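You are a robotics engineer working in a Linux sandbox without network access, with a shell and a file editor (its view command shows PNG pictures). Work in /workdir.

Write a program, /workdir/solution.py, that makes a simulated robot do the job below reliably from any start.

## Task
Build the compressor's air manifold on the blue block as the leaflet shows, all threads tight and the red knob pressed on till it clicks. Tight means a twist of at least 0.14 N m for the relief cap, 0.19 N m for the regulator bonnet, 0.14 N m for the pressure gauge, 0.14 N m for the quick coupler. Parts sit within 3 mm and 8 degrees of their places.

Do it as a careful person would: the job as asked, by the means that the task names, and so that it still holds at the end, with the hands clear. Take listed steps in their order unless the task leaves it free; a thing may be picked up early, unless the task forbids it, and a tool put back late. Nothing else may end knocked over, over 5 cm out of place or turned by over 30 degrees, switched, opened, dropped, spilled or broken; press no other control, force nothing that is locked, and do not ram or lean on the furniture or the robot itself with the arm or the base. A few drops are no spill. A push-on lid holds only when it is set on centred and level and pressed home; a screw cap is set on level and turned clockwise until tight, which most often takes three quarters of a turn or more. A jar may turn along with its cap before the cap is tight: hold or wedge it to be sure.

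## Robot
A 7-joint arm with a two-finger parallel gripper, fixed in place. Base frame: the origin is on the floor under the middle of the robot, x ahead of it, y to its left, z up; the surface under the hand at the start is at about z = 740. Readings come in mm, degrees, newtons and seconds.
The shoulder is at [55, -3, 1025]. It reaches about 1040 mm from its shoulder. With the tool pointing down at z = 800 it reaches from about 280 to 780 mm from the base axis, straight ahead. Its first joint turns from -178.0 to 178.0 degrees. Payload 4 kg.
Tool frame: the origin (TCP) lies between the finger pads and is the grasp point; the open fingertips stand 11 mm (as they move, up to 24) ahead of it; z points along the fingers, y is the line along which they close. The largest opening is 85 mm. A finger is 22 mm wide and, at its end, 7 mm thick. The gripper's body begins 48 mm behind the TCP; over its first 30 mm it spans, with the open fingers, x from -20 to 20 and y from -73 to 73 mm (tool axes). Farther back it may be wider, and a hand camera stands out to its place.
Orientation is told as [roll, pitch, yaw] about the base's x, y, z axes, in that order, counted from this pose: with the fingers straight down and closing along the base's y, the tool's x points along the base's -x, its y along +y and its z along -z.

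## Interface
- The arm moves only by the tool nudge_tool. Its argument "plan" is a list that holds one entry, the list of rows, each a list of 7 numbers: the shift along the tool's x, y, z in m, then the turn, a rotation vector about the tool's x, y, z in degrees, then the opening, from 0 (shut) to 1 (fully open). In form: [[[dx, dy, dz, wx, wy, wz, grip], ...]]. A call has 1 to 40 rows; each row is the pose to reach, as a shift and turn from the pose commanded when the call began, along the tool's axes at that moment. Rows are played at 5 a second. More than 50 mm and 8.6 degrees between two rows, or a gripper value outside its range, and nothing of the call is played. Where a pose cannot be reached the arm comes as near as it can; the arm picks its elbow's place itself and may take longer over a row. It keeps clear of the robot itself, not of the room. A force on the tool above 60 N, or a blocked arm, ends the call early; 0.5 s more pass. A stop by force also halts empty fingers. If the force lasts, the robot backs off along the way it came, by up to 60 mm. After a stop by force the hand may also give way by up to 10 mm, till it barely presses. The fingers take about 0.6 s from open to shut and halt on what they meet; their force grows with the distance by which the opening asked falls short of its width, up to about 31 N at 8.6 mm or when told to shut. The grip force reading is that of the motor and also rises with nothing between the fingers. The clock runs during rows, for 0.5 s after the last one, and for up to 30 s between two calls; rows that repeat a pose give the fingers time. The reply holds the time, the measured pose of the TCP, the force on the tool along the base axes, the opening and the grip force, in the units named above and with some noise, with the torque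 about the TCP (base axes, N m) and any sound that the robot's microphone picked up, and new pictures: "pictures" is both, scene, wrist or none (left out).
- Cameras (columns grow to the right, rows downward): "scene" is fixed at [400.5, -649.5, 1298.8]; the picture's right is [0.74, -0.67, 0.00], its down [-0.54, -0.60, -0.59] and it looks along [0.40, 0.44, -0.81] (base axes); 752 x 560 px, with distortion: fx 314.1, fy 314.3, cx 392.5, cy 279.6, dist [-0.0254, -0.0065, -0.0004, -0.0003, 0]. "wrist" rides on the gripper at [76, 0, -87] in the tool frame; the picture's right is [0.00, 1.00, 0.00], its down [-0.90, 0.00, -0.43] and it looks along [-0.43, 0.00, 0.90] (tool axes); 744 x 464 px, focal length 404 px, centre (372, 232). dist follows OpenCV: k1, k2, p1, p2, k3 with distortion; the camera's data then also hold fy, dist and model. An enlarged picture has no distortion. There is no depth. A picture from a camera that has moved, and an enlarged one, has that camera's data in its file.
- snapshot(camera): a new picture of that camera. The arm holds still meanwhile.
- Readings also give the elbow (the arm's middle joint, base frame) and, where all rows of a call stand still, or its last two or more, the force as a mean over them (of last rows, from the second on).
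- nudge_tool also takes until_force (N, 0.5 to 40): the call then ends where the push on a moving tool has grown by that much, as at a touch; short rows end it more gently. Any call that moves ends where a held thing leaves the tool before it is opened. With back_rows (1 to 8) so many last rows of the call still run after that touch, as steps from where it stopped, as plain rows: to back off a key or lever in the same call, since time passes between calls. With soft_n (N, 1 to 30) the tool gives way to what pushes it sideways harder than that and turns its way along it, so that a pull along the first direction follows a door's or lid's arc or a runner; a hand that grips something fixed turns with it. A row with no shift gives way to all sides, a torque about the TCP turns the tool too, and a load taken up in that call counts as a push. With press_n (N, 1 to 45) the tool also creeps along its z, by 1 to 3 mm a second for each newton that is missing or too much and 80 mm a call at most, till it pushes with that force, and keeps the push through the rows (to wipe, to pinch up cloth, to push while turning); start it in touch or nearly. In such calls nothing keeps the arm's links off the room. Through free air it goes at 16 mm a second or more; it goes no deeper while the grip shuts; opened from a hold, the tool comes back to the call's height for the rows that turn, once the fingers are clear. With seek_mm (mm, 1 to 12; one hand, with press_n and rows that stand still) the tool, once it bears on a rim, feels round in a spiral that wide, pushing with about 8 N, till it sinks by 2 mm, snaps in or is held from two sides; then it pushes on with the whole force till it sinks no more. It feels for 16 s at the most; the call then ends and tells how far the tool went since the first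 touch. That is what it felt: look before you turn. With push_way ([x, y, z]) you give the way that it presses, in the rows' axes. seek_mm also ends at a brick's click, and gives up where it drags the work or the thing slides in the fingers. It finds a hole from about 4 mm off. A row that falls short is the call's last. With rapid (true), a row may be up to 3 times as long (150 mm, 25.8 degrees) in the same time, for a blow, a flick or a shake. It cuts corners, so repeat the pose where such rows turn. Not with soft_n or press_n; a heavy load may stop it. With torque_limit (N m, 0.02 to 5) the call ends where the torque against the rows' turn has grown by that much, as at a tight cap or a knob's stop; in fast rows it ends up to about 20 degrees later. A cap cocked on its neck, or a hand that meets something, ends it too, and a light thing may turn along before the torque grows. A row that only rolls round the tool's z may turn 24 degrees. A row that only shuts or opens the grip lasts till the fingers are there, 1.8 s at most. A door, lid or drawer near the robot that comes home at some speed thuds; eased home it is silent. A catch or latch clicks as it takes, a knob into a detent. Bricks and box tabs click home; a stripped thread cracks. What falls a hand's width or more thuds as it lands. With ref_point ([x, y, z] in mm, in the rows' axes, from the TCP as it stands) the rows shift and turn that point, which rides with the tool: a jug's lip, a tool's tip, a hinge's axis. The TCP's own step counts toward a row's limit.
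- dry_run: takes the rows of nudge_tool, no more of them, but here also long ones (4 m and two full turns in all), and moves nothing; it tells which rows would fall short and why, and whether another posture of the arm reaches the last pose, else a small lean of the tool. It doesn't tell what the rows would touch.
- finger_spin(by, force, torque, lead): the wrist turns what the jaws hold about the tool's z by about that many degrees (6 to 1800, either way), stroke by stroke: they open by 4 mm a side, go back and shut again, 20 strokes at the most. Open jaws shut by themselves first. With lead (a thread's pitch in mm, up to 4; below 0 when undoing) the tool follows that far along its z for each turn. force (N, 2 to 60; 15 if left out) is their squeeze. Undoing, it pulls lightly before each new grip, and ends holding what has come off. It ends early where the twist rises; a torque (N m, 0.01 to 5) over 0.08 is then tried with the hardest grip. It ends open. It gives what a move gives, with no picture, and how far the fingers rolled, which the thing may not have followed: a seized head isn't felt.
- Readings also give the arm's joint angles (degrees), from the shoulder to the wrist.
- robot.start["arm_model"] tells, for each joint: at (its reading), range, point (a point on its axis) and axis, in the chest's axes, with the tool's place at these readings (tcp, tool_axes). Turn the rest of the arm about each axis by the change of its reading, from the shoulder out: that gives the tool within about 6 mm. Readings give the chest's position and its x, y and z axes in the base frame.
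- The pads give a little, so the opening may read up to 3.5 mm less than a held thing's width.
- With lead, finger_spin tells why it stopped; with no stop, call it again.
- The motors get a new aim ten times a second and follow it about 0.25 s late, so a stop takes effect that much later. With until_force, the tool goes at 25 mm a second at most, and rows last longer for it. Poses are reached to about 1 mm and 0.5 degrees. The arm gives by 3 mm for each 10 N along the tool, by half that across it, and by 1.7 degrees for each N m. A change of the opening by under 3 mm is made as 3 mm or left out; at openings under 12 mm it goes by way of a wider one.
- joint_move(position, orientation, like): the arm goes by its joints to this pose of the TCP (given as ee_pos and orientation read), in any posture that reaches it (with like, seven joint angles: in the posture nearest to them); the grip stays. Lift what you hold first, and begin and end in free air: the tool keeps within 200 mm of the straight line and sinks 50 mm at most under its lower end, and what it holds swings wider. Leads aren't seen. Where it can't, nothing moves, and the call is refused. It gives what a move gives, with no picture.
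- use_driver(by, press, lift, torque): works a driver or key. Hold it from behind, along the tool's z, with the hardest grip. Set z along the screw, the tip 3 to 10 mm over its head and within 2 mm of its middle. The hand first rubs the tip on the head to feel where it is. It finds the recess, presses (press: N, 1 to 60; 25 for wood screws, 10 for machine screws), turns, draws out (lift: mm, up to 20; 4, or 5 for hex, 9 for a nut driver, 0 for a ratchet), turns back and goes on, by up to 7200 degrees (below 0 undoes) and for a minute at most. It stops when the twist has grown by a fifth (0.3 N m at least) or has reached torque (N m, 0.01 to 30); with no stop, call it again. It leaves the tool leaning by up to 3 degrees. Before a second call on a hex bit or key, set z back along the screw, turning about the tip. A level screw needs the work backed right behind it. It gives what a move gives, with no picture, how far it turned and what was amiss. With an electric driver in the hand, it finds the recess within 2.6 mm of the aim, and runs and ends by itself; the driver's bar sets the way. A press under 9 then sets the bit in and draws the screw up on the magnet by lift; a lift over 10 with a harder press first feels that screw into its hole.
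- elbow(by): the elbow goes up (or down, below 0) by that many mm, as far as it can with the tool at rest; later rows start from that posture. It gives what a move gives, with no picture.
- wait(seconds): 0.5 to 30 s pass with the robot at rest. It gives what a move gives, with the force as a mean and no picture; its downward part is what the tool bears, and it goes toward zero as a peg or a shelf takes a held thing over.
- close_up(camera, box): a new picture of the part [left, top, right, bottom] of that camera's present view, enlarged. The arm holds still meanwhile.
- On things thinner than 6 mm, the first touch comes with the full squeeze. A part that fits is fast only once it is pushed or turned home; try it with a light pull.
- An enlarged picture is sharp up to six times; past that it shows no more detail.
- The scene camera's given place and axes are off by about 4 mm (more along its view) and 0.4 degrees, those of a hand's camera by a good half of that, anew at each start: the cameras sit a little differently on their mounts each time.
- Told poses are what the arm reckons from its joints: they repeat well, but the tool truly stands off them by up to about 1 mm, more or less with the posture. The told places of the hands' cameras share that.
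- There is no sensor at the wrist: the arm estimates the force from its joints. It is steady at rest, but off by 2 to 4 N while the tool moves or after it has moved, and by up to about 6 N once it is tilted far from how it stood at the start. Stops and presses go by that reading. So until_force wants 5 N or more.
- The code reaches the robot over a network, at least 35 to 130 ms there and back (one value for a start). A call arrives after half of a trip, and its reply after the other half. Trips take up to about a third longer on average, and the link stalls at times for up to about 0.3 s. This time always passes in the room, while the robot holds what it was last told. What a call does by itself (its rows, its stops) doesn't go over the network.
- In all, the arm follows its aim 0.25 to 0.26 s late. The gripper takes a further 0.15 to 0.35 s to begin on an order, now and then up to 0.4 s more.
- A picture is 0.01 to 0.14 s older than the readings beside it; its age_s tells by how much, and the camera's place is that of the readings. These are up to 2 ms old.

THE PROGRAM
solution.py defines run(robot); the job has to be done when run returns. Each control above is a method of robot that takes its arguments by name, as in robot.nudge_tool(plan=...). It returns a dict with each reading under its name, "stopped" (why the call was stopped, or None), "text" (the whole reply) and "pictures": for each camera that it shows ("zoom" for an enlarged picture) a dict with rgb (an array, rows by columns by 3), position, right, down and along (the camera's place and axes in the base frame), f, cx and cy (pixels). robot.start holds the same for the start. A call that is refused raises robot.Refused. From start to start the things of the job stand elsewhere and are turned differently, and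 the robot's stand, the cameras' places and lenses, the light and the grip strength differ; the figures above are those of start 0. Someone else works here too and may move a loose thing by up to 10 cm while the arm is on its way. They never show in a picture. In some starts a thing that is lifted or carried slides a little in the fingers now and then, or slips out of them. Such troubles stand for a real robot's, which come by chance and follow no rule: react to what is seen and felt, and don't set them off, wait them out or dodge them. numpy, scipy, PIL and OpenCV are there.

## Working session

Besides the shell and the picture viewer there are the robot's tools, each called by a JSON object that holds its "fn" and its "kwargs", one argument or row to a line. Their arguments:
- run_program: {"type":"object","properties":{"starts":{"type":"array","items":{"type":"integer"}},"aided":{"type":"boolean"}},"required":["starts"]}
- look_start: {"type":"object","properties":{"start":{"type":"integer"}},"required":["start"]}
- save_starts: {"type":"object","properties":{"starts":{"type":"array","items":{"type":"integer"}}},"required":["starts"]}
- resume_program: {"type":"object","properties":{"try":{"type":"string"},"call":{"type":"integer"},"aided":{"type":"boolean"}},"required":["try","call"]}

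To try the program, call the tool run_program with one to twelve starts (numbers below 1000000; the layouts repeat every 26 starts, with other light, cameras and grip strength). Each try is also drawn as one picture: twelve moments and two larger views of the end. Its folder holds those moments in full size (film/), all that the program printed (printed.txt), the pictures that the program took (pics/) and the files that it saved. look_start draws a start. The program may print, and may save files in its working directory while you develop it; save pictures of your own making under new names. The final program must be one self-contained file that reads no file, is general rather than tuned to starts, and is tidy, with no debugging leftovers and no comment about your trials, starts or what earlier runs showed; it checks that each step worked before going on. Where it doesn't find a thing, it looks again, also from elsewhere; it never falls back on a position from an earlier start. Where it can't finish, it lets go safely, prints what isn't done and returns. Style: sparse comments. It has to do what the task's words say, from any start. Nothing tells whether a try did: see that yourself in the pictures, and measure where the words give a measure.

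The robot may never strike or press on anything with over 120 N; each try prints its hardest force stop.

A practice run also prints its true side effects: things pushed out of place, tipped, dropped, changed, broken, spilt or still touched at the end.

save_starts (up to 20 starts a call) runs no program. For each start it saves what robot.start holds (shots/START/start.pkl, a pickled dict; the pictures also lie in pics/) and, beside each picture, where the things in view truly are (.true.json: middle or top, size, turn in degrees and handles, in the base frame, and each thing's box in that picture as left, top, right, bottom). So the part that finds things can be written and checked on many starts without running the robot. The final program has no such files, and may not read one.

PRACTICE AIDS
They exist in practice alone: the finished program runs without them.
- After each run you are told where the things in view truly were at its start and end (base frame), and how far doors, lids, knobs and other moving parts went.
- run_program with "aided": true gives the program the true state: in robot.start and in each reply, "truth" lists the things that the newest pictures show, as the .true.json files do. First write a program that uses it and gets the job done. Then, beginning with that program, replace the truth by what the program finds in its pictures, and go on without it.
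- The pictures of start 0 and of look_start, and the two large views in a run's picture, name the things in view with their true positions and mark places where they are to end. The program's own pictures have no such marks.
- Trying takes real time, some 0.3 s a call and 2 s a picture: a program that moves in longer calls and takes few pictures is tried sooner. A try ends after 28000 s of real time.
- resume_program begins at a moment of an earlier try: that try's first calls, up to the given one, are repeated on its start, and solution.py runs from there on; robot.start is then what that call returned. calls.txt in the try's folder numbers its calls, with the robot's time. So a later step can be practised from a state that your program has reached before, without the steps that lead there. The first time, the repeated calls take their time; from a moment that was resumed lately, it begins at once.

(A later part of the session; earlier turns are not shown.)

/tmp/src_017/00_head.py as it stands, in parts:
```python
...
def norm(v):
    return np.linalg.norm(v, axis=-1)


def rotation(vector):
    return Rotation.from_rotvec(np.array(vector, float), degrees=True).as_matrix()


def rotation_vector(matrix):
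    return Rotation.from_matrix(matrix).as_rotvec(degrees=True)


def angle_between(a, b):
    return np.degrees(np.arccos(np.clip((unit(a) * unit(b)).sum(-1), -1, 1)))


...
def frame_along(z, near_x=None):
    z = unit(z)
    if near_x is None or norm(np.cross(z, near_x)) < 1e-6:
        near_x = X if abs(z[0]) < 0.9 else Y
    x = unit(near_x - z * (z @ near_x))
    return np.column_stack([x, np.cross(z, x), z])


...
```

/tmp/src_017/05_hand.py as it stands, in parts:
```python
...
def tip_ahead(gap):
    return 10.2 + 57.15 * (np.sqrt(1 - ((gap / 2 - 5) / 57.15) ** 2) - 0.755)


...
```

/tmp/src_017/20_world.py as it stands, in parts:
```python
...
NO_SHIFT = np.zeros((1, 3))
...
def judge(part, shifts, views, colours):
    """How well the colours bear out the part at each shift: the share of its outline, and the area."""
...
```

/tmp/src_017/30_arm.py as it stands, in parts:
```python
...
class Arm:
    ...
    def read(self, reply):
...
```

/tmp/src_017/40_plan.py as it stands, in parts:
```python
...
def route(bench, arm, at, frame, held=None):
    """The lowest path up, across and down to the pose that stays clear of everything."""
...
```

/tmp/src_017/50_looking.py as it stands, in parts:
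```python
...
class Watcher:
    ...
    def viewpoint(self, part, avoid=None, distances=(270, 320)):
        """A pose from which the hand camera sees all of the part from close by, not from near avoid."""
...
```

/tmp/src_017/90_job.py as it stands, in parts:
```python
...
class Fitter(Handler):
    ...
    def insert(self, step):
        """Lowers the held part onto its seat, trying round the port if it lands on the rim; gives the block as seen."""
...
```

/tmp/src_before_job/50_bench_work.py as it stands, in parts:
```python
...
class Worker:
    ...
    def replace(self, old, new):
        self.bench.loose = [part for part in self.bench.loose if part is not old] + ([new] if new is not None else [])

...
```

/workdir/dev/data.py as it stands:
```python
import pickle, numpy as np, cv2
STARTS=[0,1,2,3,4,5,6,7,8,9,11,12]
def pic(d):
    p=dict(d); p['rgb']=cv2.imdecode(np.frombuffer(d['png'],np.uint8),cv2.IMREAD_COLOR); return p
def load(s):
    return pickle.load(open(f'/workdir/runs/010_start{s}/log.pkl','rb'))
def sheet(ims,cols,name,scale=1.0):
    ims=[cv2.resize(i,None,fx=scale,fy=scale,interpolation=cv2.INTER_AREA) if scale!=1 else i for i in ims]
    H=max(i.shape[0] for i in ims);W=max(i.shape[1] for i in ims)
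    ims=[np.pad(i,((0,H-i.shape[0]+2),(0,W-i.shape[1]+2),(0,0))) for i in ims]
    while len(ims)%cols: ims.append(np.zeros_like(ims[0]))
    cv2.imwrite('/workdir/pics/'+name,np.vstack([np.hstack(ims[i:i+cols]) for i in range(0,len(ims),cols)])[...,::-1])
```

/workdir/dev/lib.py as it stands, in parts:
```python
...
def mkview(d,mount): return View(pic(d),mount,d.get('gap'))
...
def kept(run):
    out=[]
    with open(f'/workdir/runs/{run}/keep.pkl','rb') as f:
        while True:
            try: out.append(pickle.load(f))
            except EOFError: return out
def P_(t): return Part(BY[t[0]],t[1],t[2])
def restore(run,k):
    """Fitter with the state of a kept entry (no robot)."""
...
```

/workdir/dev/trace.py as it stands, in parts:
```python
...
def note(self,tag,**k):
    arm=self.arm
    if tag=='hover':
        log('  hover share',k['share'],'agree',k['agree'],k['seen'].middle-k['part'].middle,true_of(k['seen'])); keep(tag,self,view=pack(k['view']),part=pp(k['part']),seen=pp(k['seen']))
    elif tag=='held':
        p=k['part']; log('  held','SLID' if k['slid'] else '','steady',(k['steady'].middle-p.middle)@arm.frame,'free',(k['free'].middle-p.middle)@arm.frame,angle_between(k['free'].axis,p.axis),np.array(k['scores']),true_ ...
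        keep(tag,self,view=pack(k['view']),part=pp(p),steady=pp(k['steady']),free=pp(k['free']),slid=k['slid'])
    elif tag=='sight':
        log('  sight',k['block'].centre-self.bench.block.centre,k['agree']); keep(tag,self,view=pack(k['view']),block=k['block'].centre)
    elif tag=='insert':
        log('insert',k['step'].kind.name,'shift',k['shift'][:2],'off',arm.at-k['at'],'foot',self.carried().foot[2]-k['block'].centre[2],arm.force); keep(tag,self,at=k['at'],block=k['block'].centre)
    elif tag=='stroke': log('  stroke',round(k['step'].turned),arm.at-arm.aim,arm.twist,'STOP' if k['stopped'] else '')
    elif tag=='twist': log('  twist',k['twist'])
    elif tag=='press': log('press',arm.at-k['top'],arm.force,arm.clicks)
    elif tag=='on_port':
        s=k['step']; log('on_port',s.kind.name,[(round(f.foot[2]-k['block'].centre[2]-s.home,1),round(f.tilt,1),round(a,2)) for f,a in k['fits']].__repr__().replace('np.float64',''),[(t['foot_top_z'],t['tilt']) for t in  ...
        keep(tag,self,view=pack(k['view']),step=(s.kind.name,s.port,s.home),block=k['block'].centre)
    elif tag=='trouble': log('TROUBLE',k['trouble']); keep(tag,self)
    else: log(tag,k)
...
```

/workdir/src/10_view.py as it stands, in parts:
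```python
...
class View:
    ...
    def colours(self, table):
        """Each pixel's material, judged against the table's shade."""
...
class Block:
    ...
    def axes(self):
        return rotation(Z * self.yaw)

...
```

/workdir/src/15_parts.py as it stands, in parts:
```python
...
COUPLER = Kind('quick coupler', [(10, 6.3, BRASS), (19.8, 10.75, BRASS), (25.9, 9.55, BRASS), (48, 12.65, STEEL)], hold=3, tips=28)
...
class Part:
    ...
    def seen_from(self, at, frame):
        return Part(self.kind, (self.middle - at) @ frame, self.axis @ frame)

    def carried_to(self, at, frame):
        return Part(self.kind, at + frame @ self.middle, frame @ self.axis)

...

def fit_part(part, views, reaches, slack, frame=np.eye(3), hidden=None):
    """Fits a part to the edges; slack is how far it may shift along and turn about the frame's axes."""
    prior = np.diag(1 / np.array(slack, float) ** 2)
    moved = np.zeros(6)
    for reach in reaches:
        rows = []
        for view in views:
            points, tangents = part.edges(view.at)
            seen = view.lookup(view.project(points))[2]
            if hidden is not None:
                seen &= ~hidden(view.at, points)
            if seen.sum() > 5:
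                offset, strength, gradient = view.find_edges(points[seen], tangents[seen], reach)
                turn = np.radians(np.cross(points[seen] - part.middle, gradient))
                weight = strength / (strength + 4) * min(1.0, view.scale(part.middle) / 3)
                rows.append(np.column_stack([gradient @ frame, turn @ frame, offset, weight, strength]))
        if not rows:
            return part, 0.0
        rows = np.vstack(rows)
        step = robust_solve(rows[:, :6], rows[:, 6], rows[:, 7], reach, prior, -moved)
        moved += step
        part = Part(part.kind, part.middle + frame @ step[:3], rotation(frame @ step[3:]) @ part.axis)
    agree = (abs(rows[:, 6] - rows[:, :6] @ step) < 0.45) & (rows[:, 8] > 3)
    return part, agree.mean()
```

View /workdir/pics/a.png

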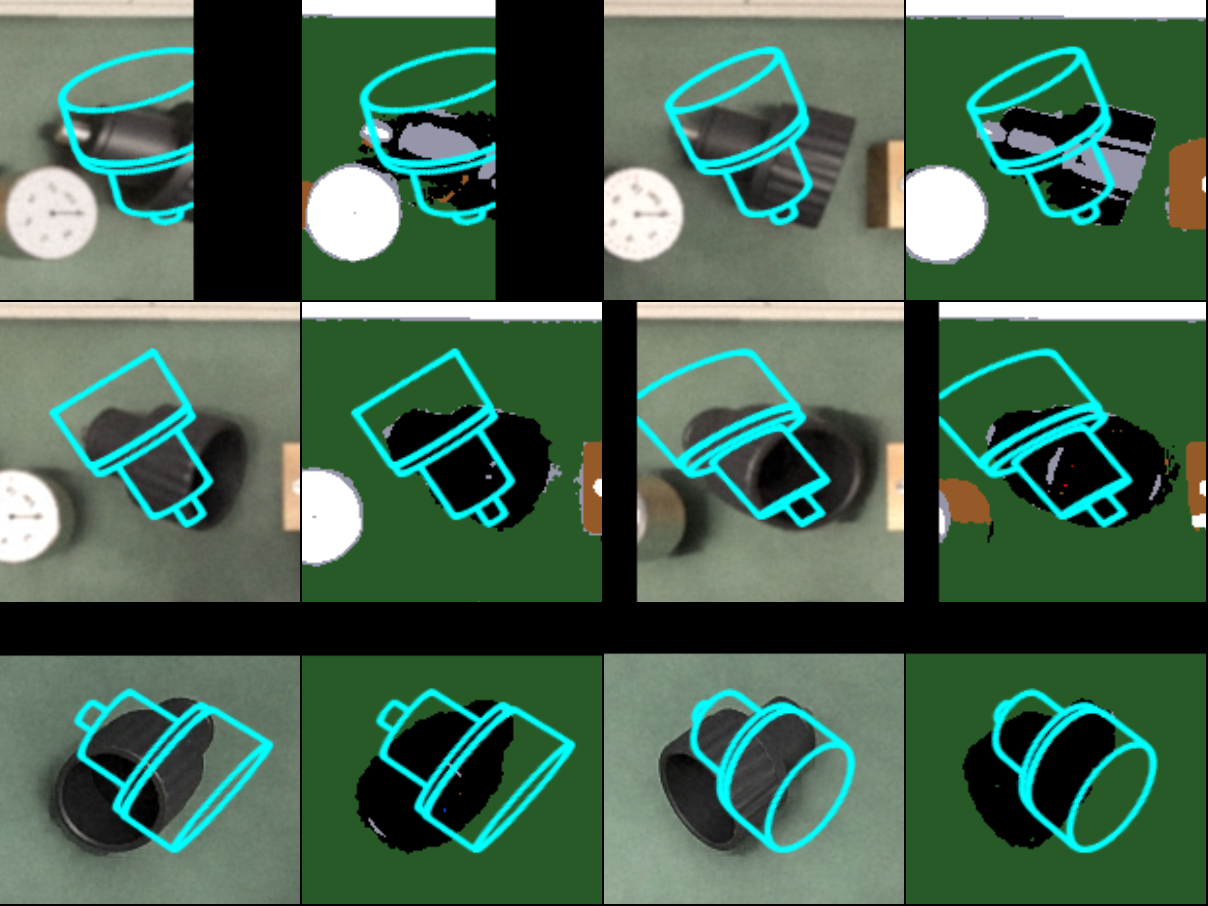

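```bash
cd /workdir && tail -16 runs/017_start5/log.txt | cut -c1-260; cat > /tmp/q.py <<'E'
import sys; sys.path.insert(0,'/workdir/dev')
from lib import *
run='017_start5'; K=kept(run); k=K[-1]; w=restore(run,k); a=w.arm
print(k['tag'],a.at,a.joints,w.held)
import itertools
for part in w.bench.loose:
    if part.kind is not COUPLER: continue
    for pose in [w.viewpoint(part)]:
        path=route(w.bench,a,*pose,w.held)
        P=[(a.aim,a.aim_frame)]+path
        print([ (round(norm(q[0]-p[0])),round(norm(rotation_vector(p[1].T@q[1])),1)) for p,q in zip(P,P[1:])])
E
python3 /tmp/q.py | sed 's/np.float64//g'
```

```text
1165.4 #716 inspect quick coupler tb [ 0.6  0.5 -1.5] tilt 90/90 moved [-0.2 -0.1  0. ]
1171.1 #717 CRASH e "solution.py", line 879, in follow
    stopped = self.play(poses[k:k + 20], **options)
  File "solution.py", line 862, in play
    reply = self.read(self.robot.nudge_tool(plan=[self.rows(poses, openings)], **options))
                      ~~~~~~~~~~~~~~~~~~~~~^^^^^^^^^^^^^^^^^^^^^^^^^^^^^^^^^^^^^^^^^^^^^^
  File "solution.py", line 1711, in g
    r=f(**k); self.calls+=1; _T['t']=r.get('t',_T.get('t',0)); _T['call']=self.calls; _T['reply']=r
           ~~~~~~~~~~~~^^
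Refused: row 7 steps farther than a row can; nothing moved

1171.1 #717 end cpu 62.97
crash [ 603.9  -53.  1060.8] [-10.1  30.6  -8.3  63.    4.5  82.7 -31.3] None
[(19, (5.8)), (19, (5.8)), (19, (5.8)), (19, (5.8)), (19, (5.8)), (19, (5.8)), (19, (5.8)), (19, (5.8)), (19, (5.8)), (0, (0.0)), (35, (0.0)), (35, (0.0)), (35, (0.0)), (35, (0.0)), (35, (0.0)), (0, (0.0))]
```

```bash
cd /workdir && for s in 1 5 8 9; do echo "-- $s"; awk '/=====/{printf "\n%s %s:",$4,$5} /stroke/{printf " [%s %s%s]",$4,($NF=="STOP"?$(NF-1):$NF),($NF=="STOP"?"S":"")} /twist/{printf " %s",$4}' runs/017_start$s/log.txt | grep '\['; grep -m1 "pick " runs/017_start$s/log.txt | grep -o "grip [0-9.]*"; done
```

```text
-- 1
relief cap: [240 0.07] [480 0.0] [720 -0.02] [960 -0.04] [1200 -0.07] [1440 0.02] [1487 -0.11S] [1510 -0.02S] 0.18 0.17 0.06 0.03 0.05 0.03 0.05 0.22 0.3 0.19 0.13 0.12 0.12 0.08 0.1
grip 25.6
-- 5
relief cap: [240 0.23] [480 0.41S] [720 0.16] [960 0.2] [1200 0.13] [1439 0.08S] [1441 0.07S] 0.07 0.1 0.01 0.23 0.07 0.14 0.18 0.05 0.12 0.11 0.19 0.17 0.16 0.25 0.46
regulator bonnet: [240 0.23] [480 0.09] [720 0.13] [960 0.21] [1082 -0.15S] [1100 0.02S] 0.33 0.34 0.35 0.23 0.2 0.16 0.44 0.55 0.67
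pressure gauge: [110 0.2] [220 0.2] [330 0.15] [440 0.29] [550 0.2] [660 0.18] [770 0.34] [880 0.2] [990 0.24] [1100 0.19] [1210 0.05] [1320 0.25] [1429 0.22S] [1445 0.09S] 0.26 0.23 0.08 0.3 0.68
quick coupler: [240 0.13] [480 0.22] [720 0.13] [960 0.14] [1200 0.06] [1440 0.34] [1448 0.28S] [1452 0.01S] 0.13 0.29 0.27 0.45 0.55 0.41 0.32 0.29 0.29 0.25 0.08 0.16 0.1 0.1 0.03
grip 42.2
-- 8
relief cap: [240 0.16] [480 -0.03] [720 -0.12] [960 -0.06] [1200 0.11] [1440 0.25] [1469 -0.04S] [1501 0.06S] 0.22 0.2 0.15 0.07 0.0 0.04 0.05 0.02 0.03 -0.02 0.01 -0.04 -0.03 0.18 0.2 [1711 0.28] 0.2 0.19 0.13 0.2 0.2 0.2 0.13 0.09 0.09 0.02 0.05 0.03 0.04 0.21 0.32
regulator bonnet: [240 0.08] [480 -0.01] [720 0.01] [960 0.11] [1101 -0.27S] [1103 -0.27S] 0.12 0.03 0.12 0.1 0.19 0.21 0.25 0.22 0.27 0.36 0.33 0.36 0.4 0.33 0.28
pressure gauge: [110 -0.08] [220 -0.04] [330 -0.01] [440 -0.01] [550 -0.03] [660 0.12] [770 -0.01] [880 0.01] [990 0.02] [1100 0.1] [1210 0.03] [1320 -0.04] [1430 0.23] [1442 0.07S] [1455 0.02S] 0.16 0.13 0.18 0.33 0.57
grip 27.4
-- 9
relief cap: [240 -0.03] [480 0.09] [720 0.03] [960 0.05] [1200 0.07] [1440 0.14] [1448 -0.18S] [1464 -0.05S] 0.14 0.1 0.12 0.28 0.04 0.24 0.41 0.48 0.41 0.48 0.3 0.41 0.32 0.2 0.23
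grip 44.7
```

```bash
cd /workdir && python3 - <<'E'
def sub(f,a,b):
    s=open(f).read(); assert s.count(a)==1,(f,a,s.count(a)); open(f,'w').write(s.replace(a,b))
f='src/15_parts.py'
sub(f,'''def fit_part(part, views, reaches, slack, frame=np.eye(3), hidden=None):
    """Fits a part to the edges; slack is how far it may shift along and turn about the frame's axes."""
    prior = np.diag(1 / np.array(slack, float) ** 2)
    moved = np.zeros(6)
''','''def fit_part(part, views, reaches, slack, frame=np.eye(3), hidden=None, pivot=None):
    """Fits a part to the edges; slack is how far it may shift along and turn about the frame's axes."""
    prior = np.diag(1 / np.array(slack, float) ** 2)
    moved, pivot = np.zeros(6), part.middle if pivot is None else pivot
''')
sub(f,"np.cross(points[seen] - part.middle, gradient)","np.cross(points[seen] - pivot, gradient)")
sub(f,'''        part = Part(part.kind, part.middle + frame @ step[:3], rotation(frame @ step[3:]) @ part.axis)
''','''        part = part.seen_from(pivot, np.eye(3)).carried_to(pivot + frame @ step[:3], rotation(frame @ step[3:]))
        pivot = pivot + frame @ step[:3]
''')
E
cat > dev/t_held.py <<'E'
import sys; sys.path.insert(0,'/workdir/dev')
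from lib import *
res={}
for run in sys.argv[1:]:
    last=None
    for k in kept(run):
        if k['tag']=='hover': last=None
        if k['tag']!='held' or last: continue
        last=1
        S=k['state']; v=mkview(k['view'],S['mount']); part=P_(k['part']); col=v.colours(S['shade']); fr=S['frame']
        closing=fr[:,1]; axes=frame_along(np.cross(np.cross(closing,-Z),closing),np.cross(closing,-Z))
        pivot=S['at']+fr[:,2]*(tip_ahead(S['gap'])-5)
        fits=[fit_part(Part(part.kind,part.middle+axes[:,2]*s,part.axis),[v],(3,2,1.5,1,.7,.5),(0.1,0.7,2,0.2,4,0.2),axes,pivot=pivot) for s in (0,3,6,10)]
        sc=[a+judge(p,NO_SHIFT,[v],[col])[0][0] for p,a in fits]; b=int(np.argmax(np.array(sc)-[0,.03,.03,.03]))
        p=fits[b][0]; top=angle_between(fr[:,2],-Z)<3 and part.tilt<5
        res.setdefault((part.kind.name,top),[]).append([*((p.middle-part.middle)@axes),angle_between(p.axis,part.axis),fits[b][1],sc[b]])
np.set_printoptions(precision=1,suppress=True,linewidth=220)
for (n,top),r in sorted(res.items()):
    r=np.array(r)[:8]; print('%-16s'%n,'top ' if top else 'side','y',r[:,1],'z',r[:,2],'rot',r[:,3],'agree',r[:,4].min().round(2),r[:,5].min().round(2))
E
python3 dev/t_held.py 017_start{0,1,4,5,8,9}
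```

```text
large spring     top  y [ 0.3 -0.3  0.4 -0. ] z [-0.5  0.  -0.6  0.3] rot [3.  1.3 2.9 3. ] agree 0.77 1.31
pressure gauge   side y [0.1] z [3.] rot [1.9] agree 0.89 1.49
pressure gauge   top  y [0.5 0.7] z [-1.3 -2.1] rot [3.  1.3] agree 0.66 0.95
quick coupler    side y [-0.3 -0.1] z [ 1.  -1.5] rot [0.8 3.8] agree 0.41 0.89
quick coupler    top  y [-0.2] z [0.8] rot [1.] agree 0.82 1.24
regulator bonnet side y [-0.4  0.8 -0.6 -0.1 -0.1] z [ 2.  -0.5  0.4 -2.6 -0.9] rot [2.6 2.6 0.5 0.6 1.1] agree 0.5 1.27
regulator bonnet top  y [-0.2 -0.4 -0.4] z [ 1.7  0.9 -0.5] rot [1.1 0.3 0.6] agree 0.66 1.47
regulator knob   side y [0.3] z [-0.7] rot [1.] agree 0.94 1.83
regulator knob   top  y [-0.4  0.5] z [-0.2  0.4] rot [1.3 1.4] agree 0.92 1.89
regulator piston top  y [-0.  -0.2  0.4 -0.2] z [-0.1 -0.   0.1 -0.2] rot [0.5 0.9 1.  0.7] agree 0.9 0.75
relief cap       side y [-0.2 -0.1 -0.3  0.3  0.1  0.1] z [-1.5 -1.2 -0.4 -2.2  0.2 -2.1] rot [0.4 0.9 0.7 1.8 1.3 0.8] agree 0.56 0.87
relief cap       top  y [ 0.2 -0.1 -0.6  0.4] z [ 0.5  0.3 -0.4 -0.3] rot [0.8 1.  0.1 0.3] agree 0.88 1.81
relief poppet    side y [0.4 0.2 0.  0.2 0.2 0.1 0.2 0.3] z [-1.2 -1.1 -0.1 -1.  -1.6  0.4 -0.4 -0.8] rot [0.9 0.6 1.4 1.3 0.9 1.2 1.3 1.3] agree 0.77 1.45
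relief poppet    top  y [-0.5 -0.4  0.5 -0.5] z [ 0.3 -1.2 -0.3 -0.7] rot [0.3 0.7 0.5 0.6] agree 0.71 1.43
small spring     top  y [ 0.   0.3  0.1 -0.1] z [-0.4  0.6  0.2 -0.1] rot [0.1 0.5 0.7 0.6] agree 0.65 0.93
valve pin        top  y [-0.3 -0.3  0.3  0.1] z [-0.4 -1.  -0.7 -0.7] rot [0.3 0.4 0.8 0.1] agree 0.84 1.52
```

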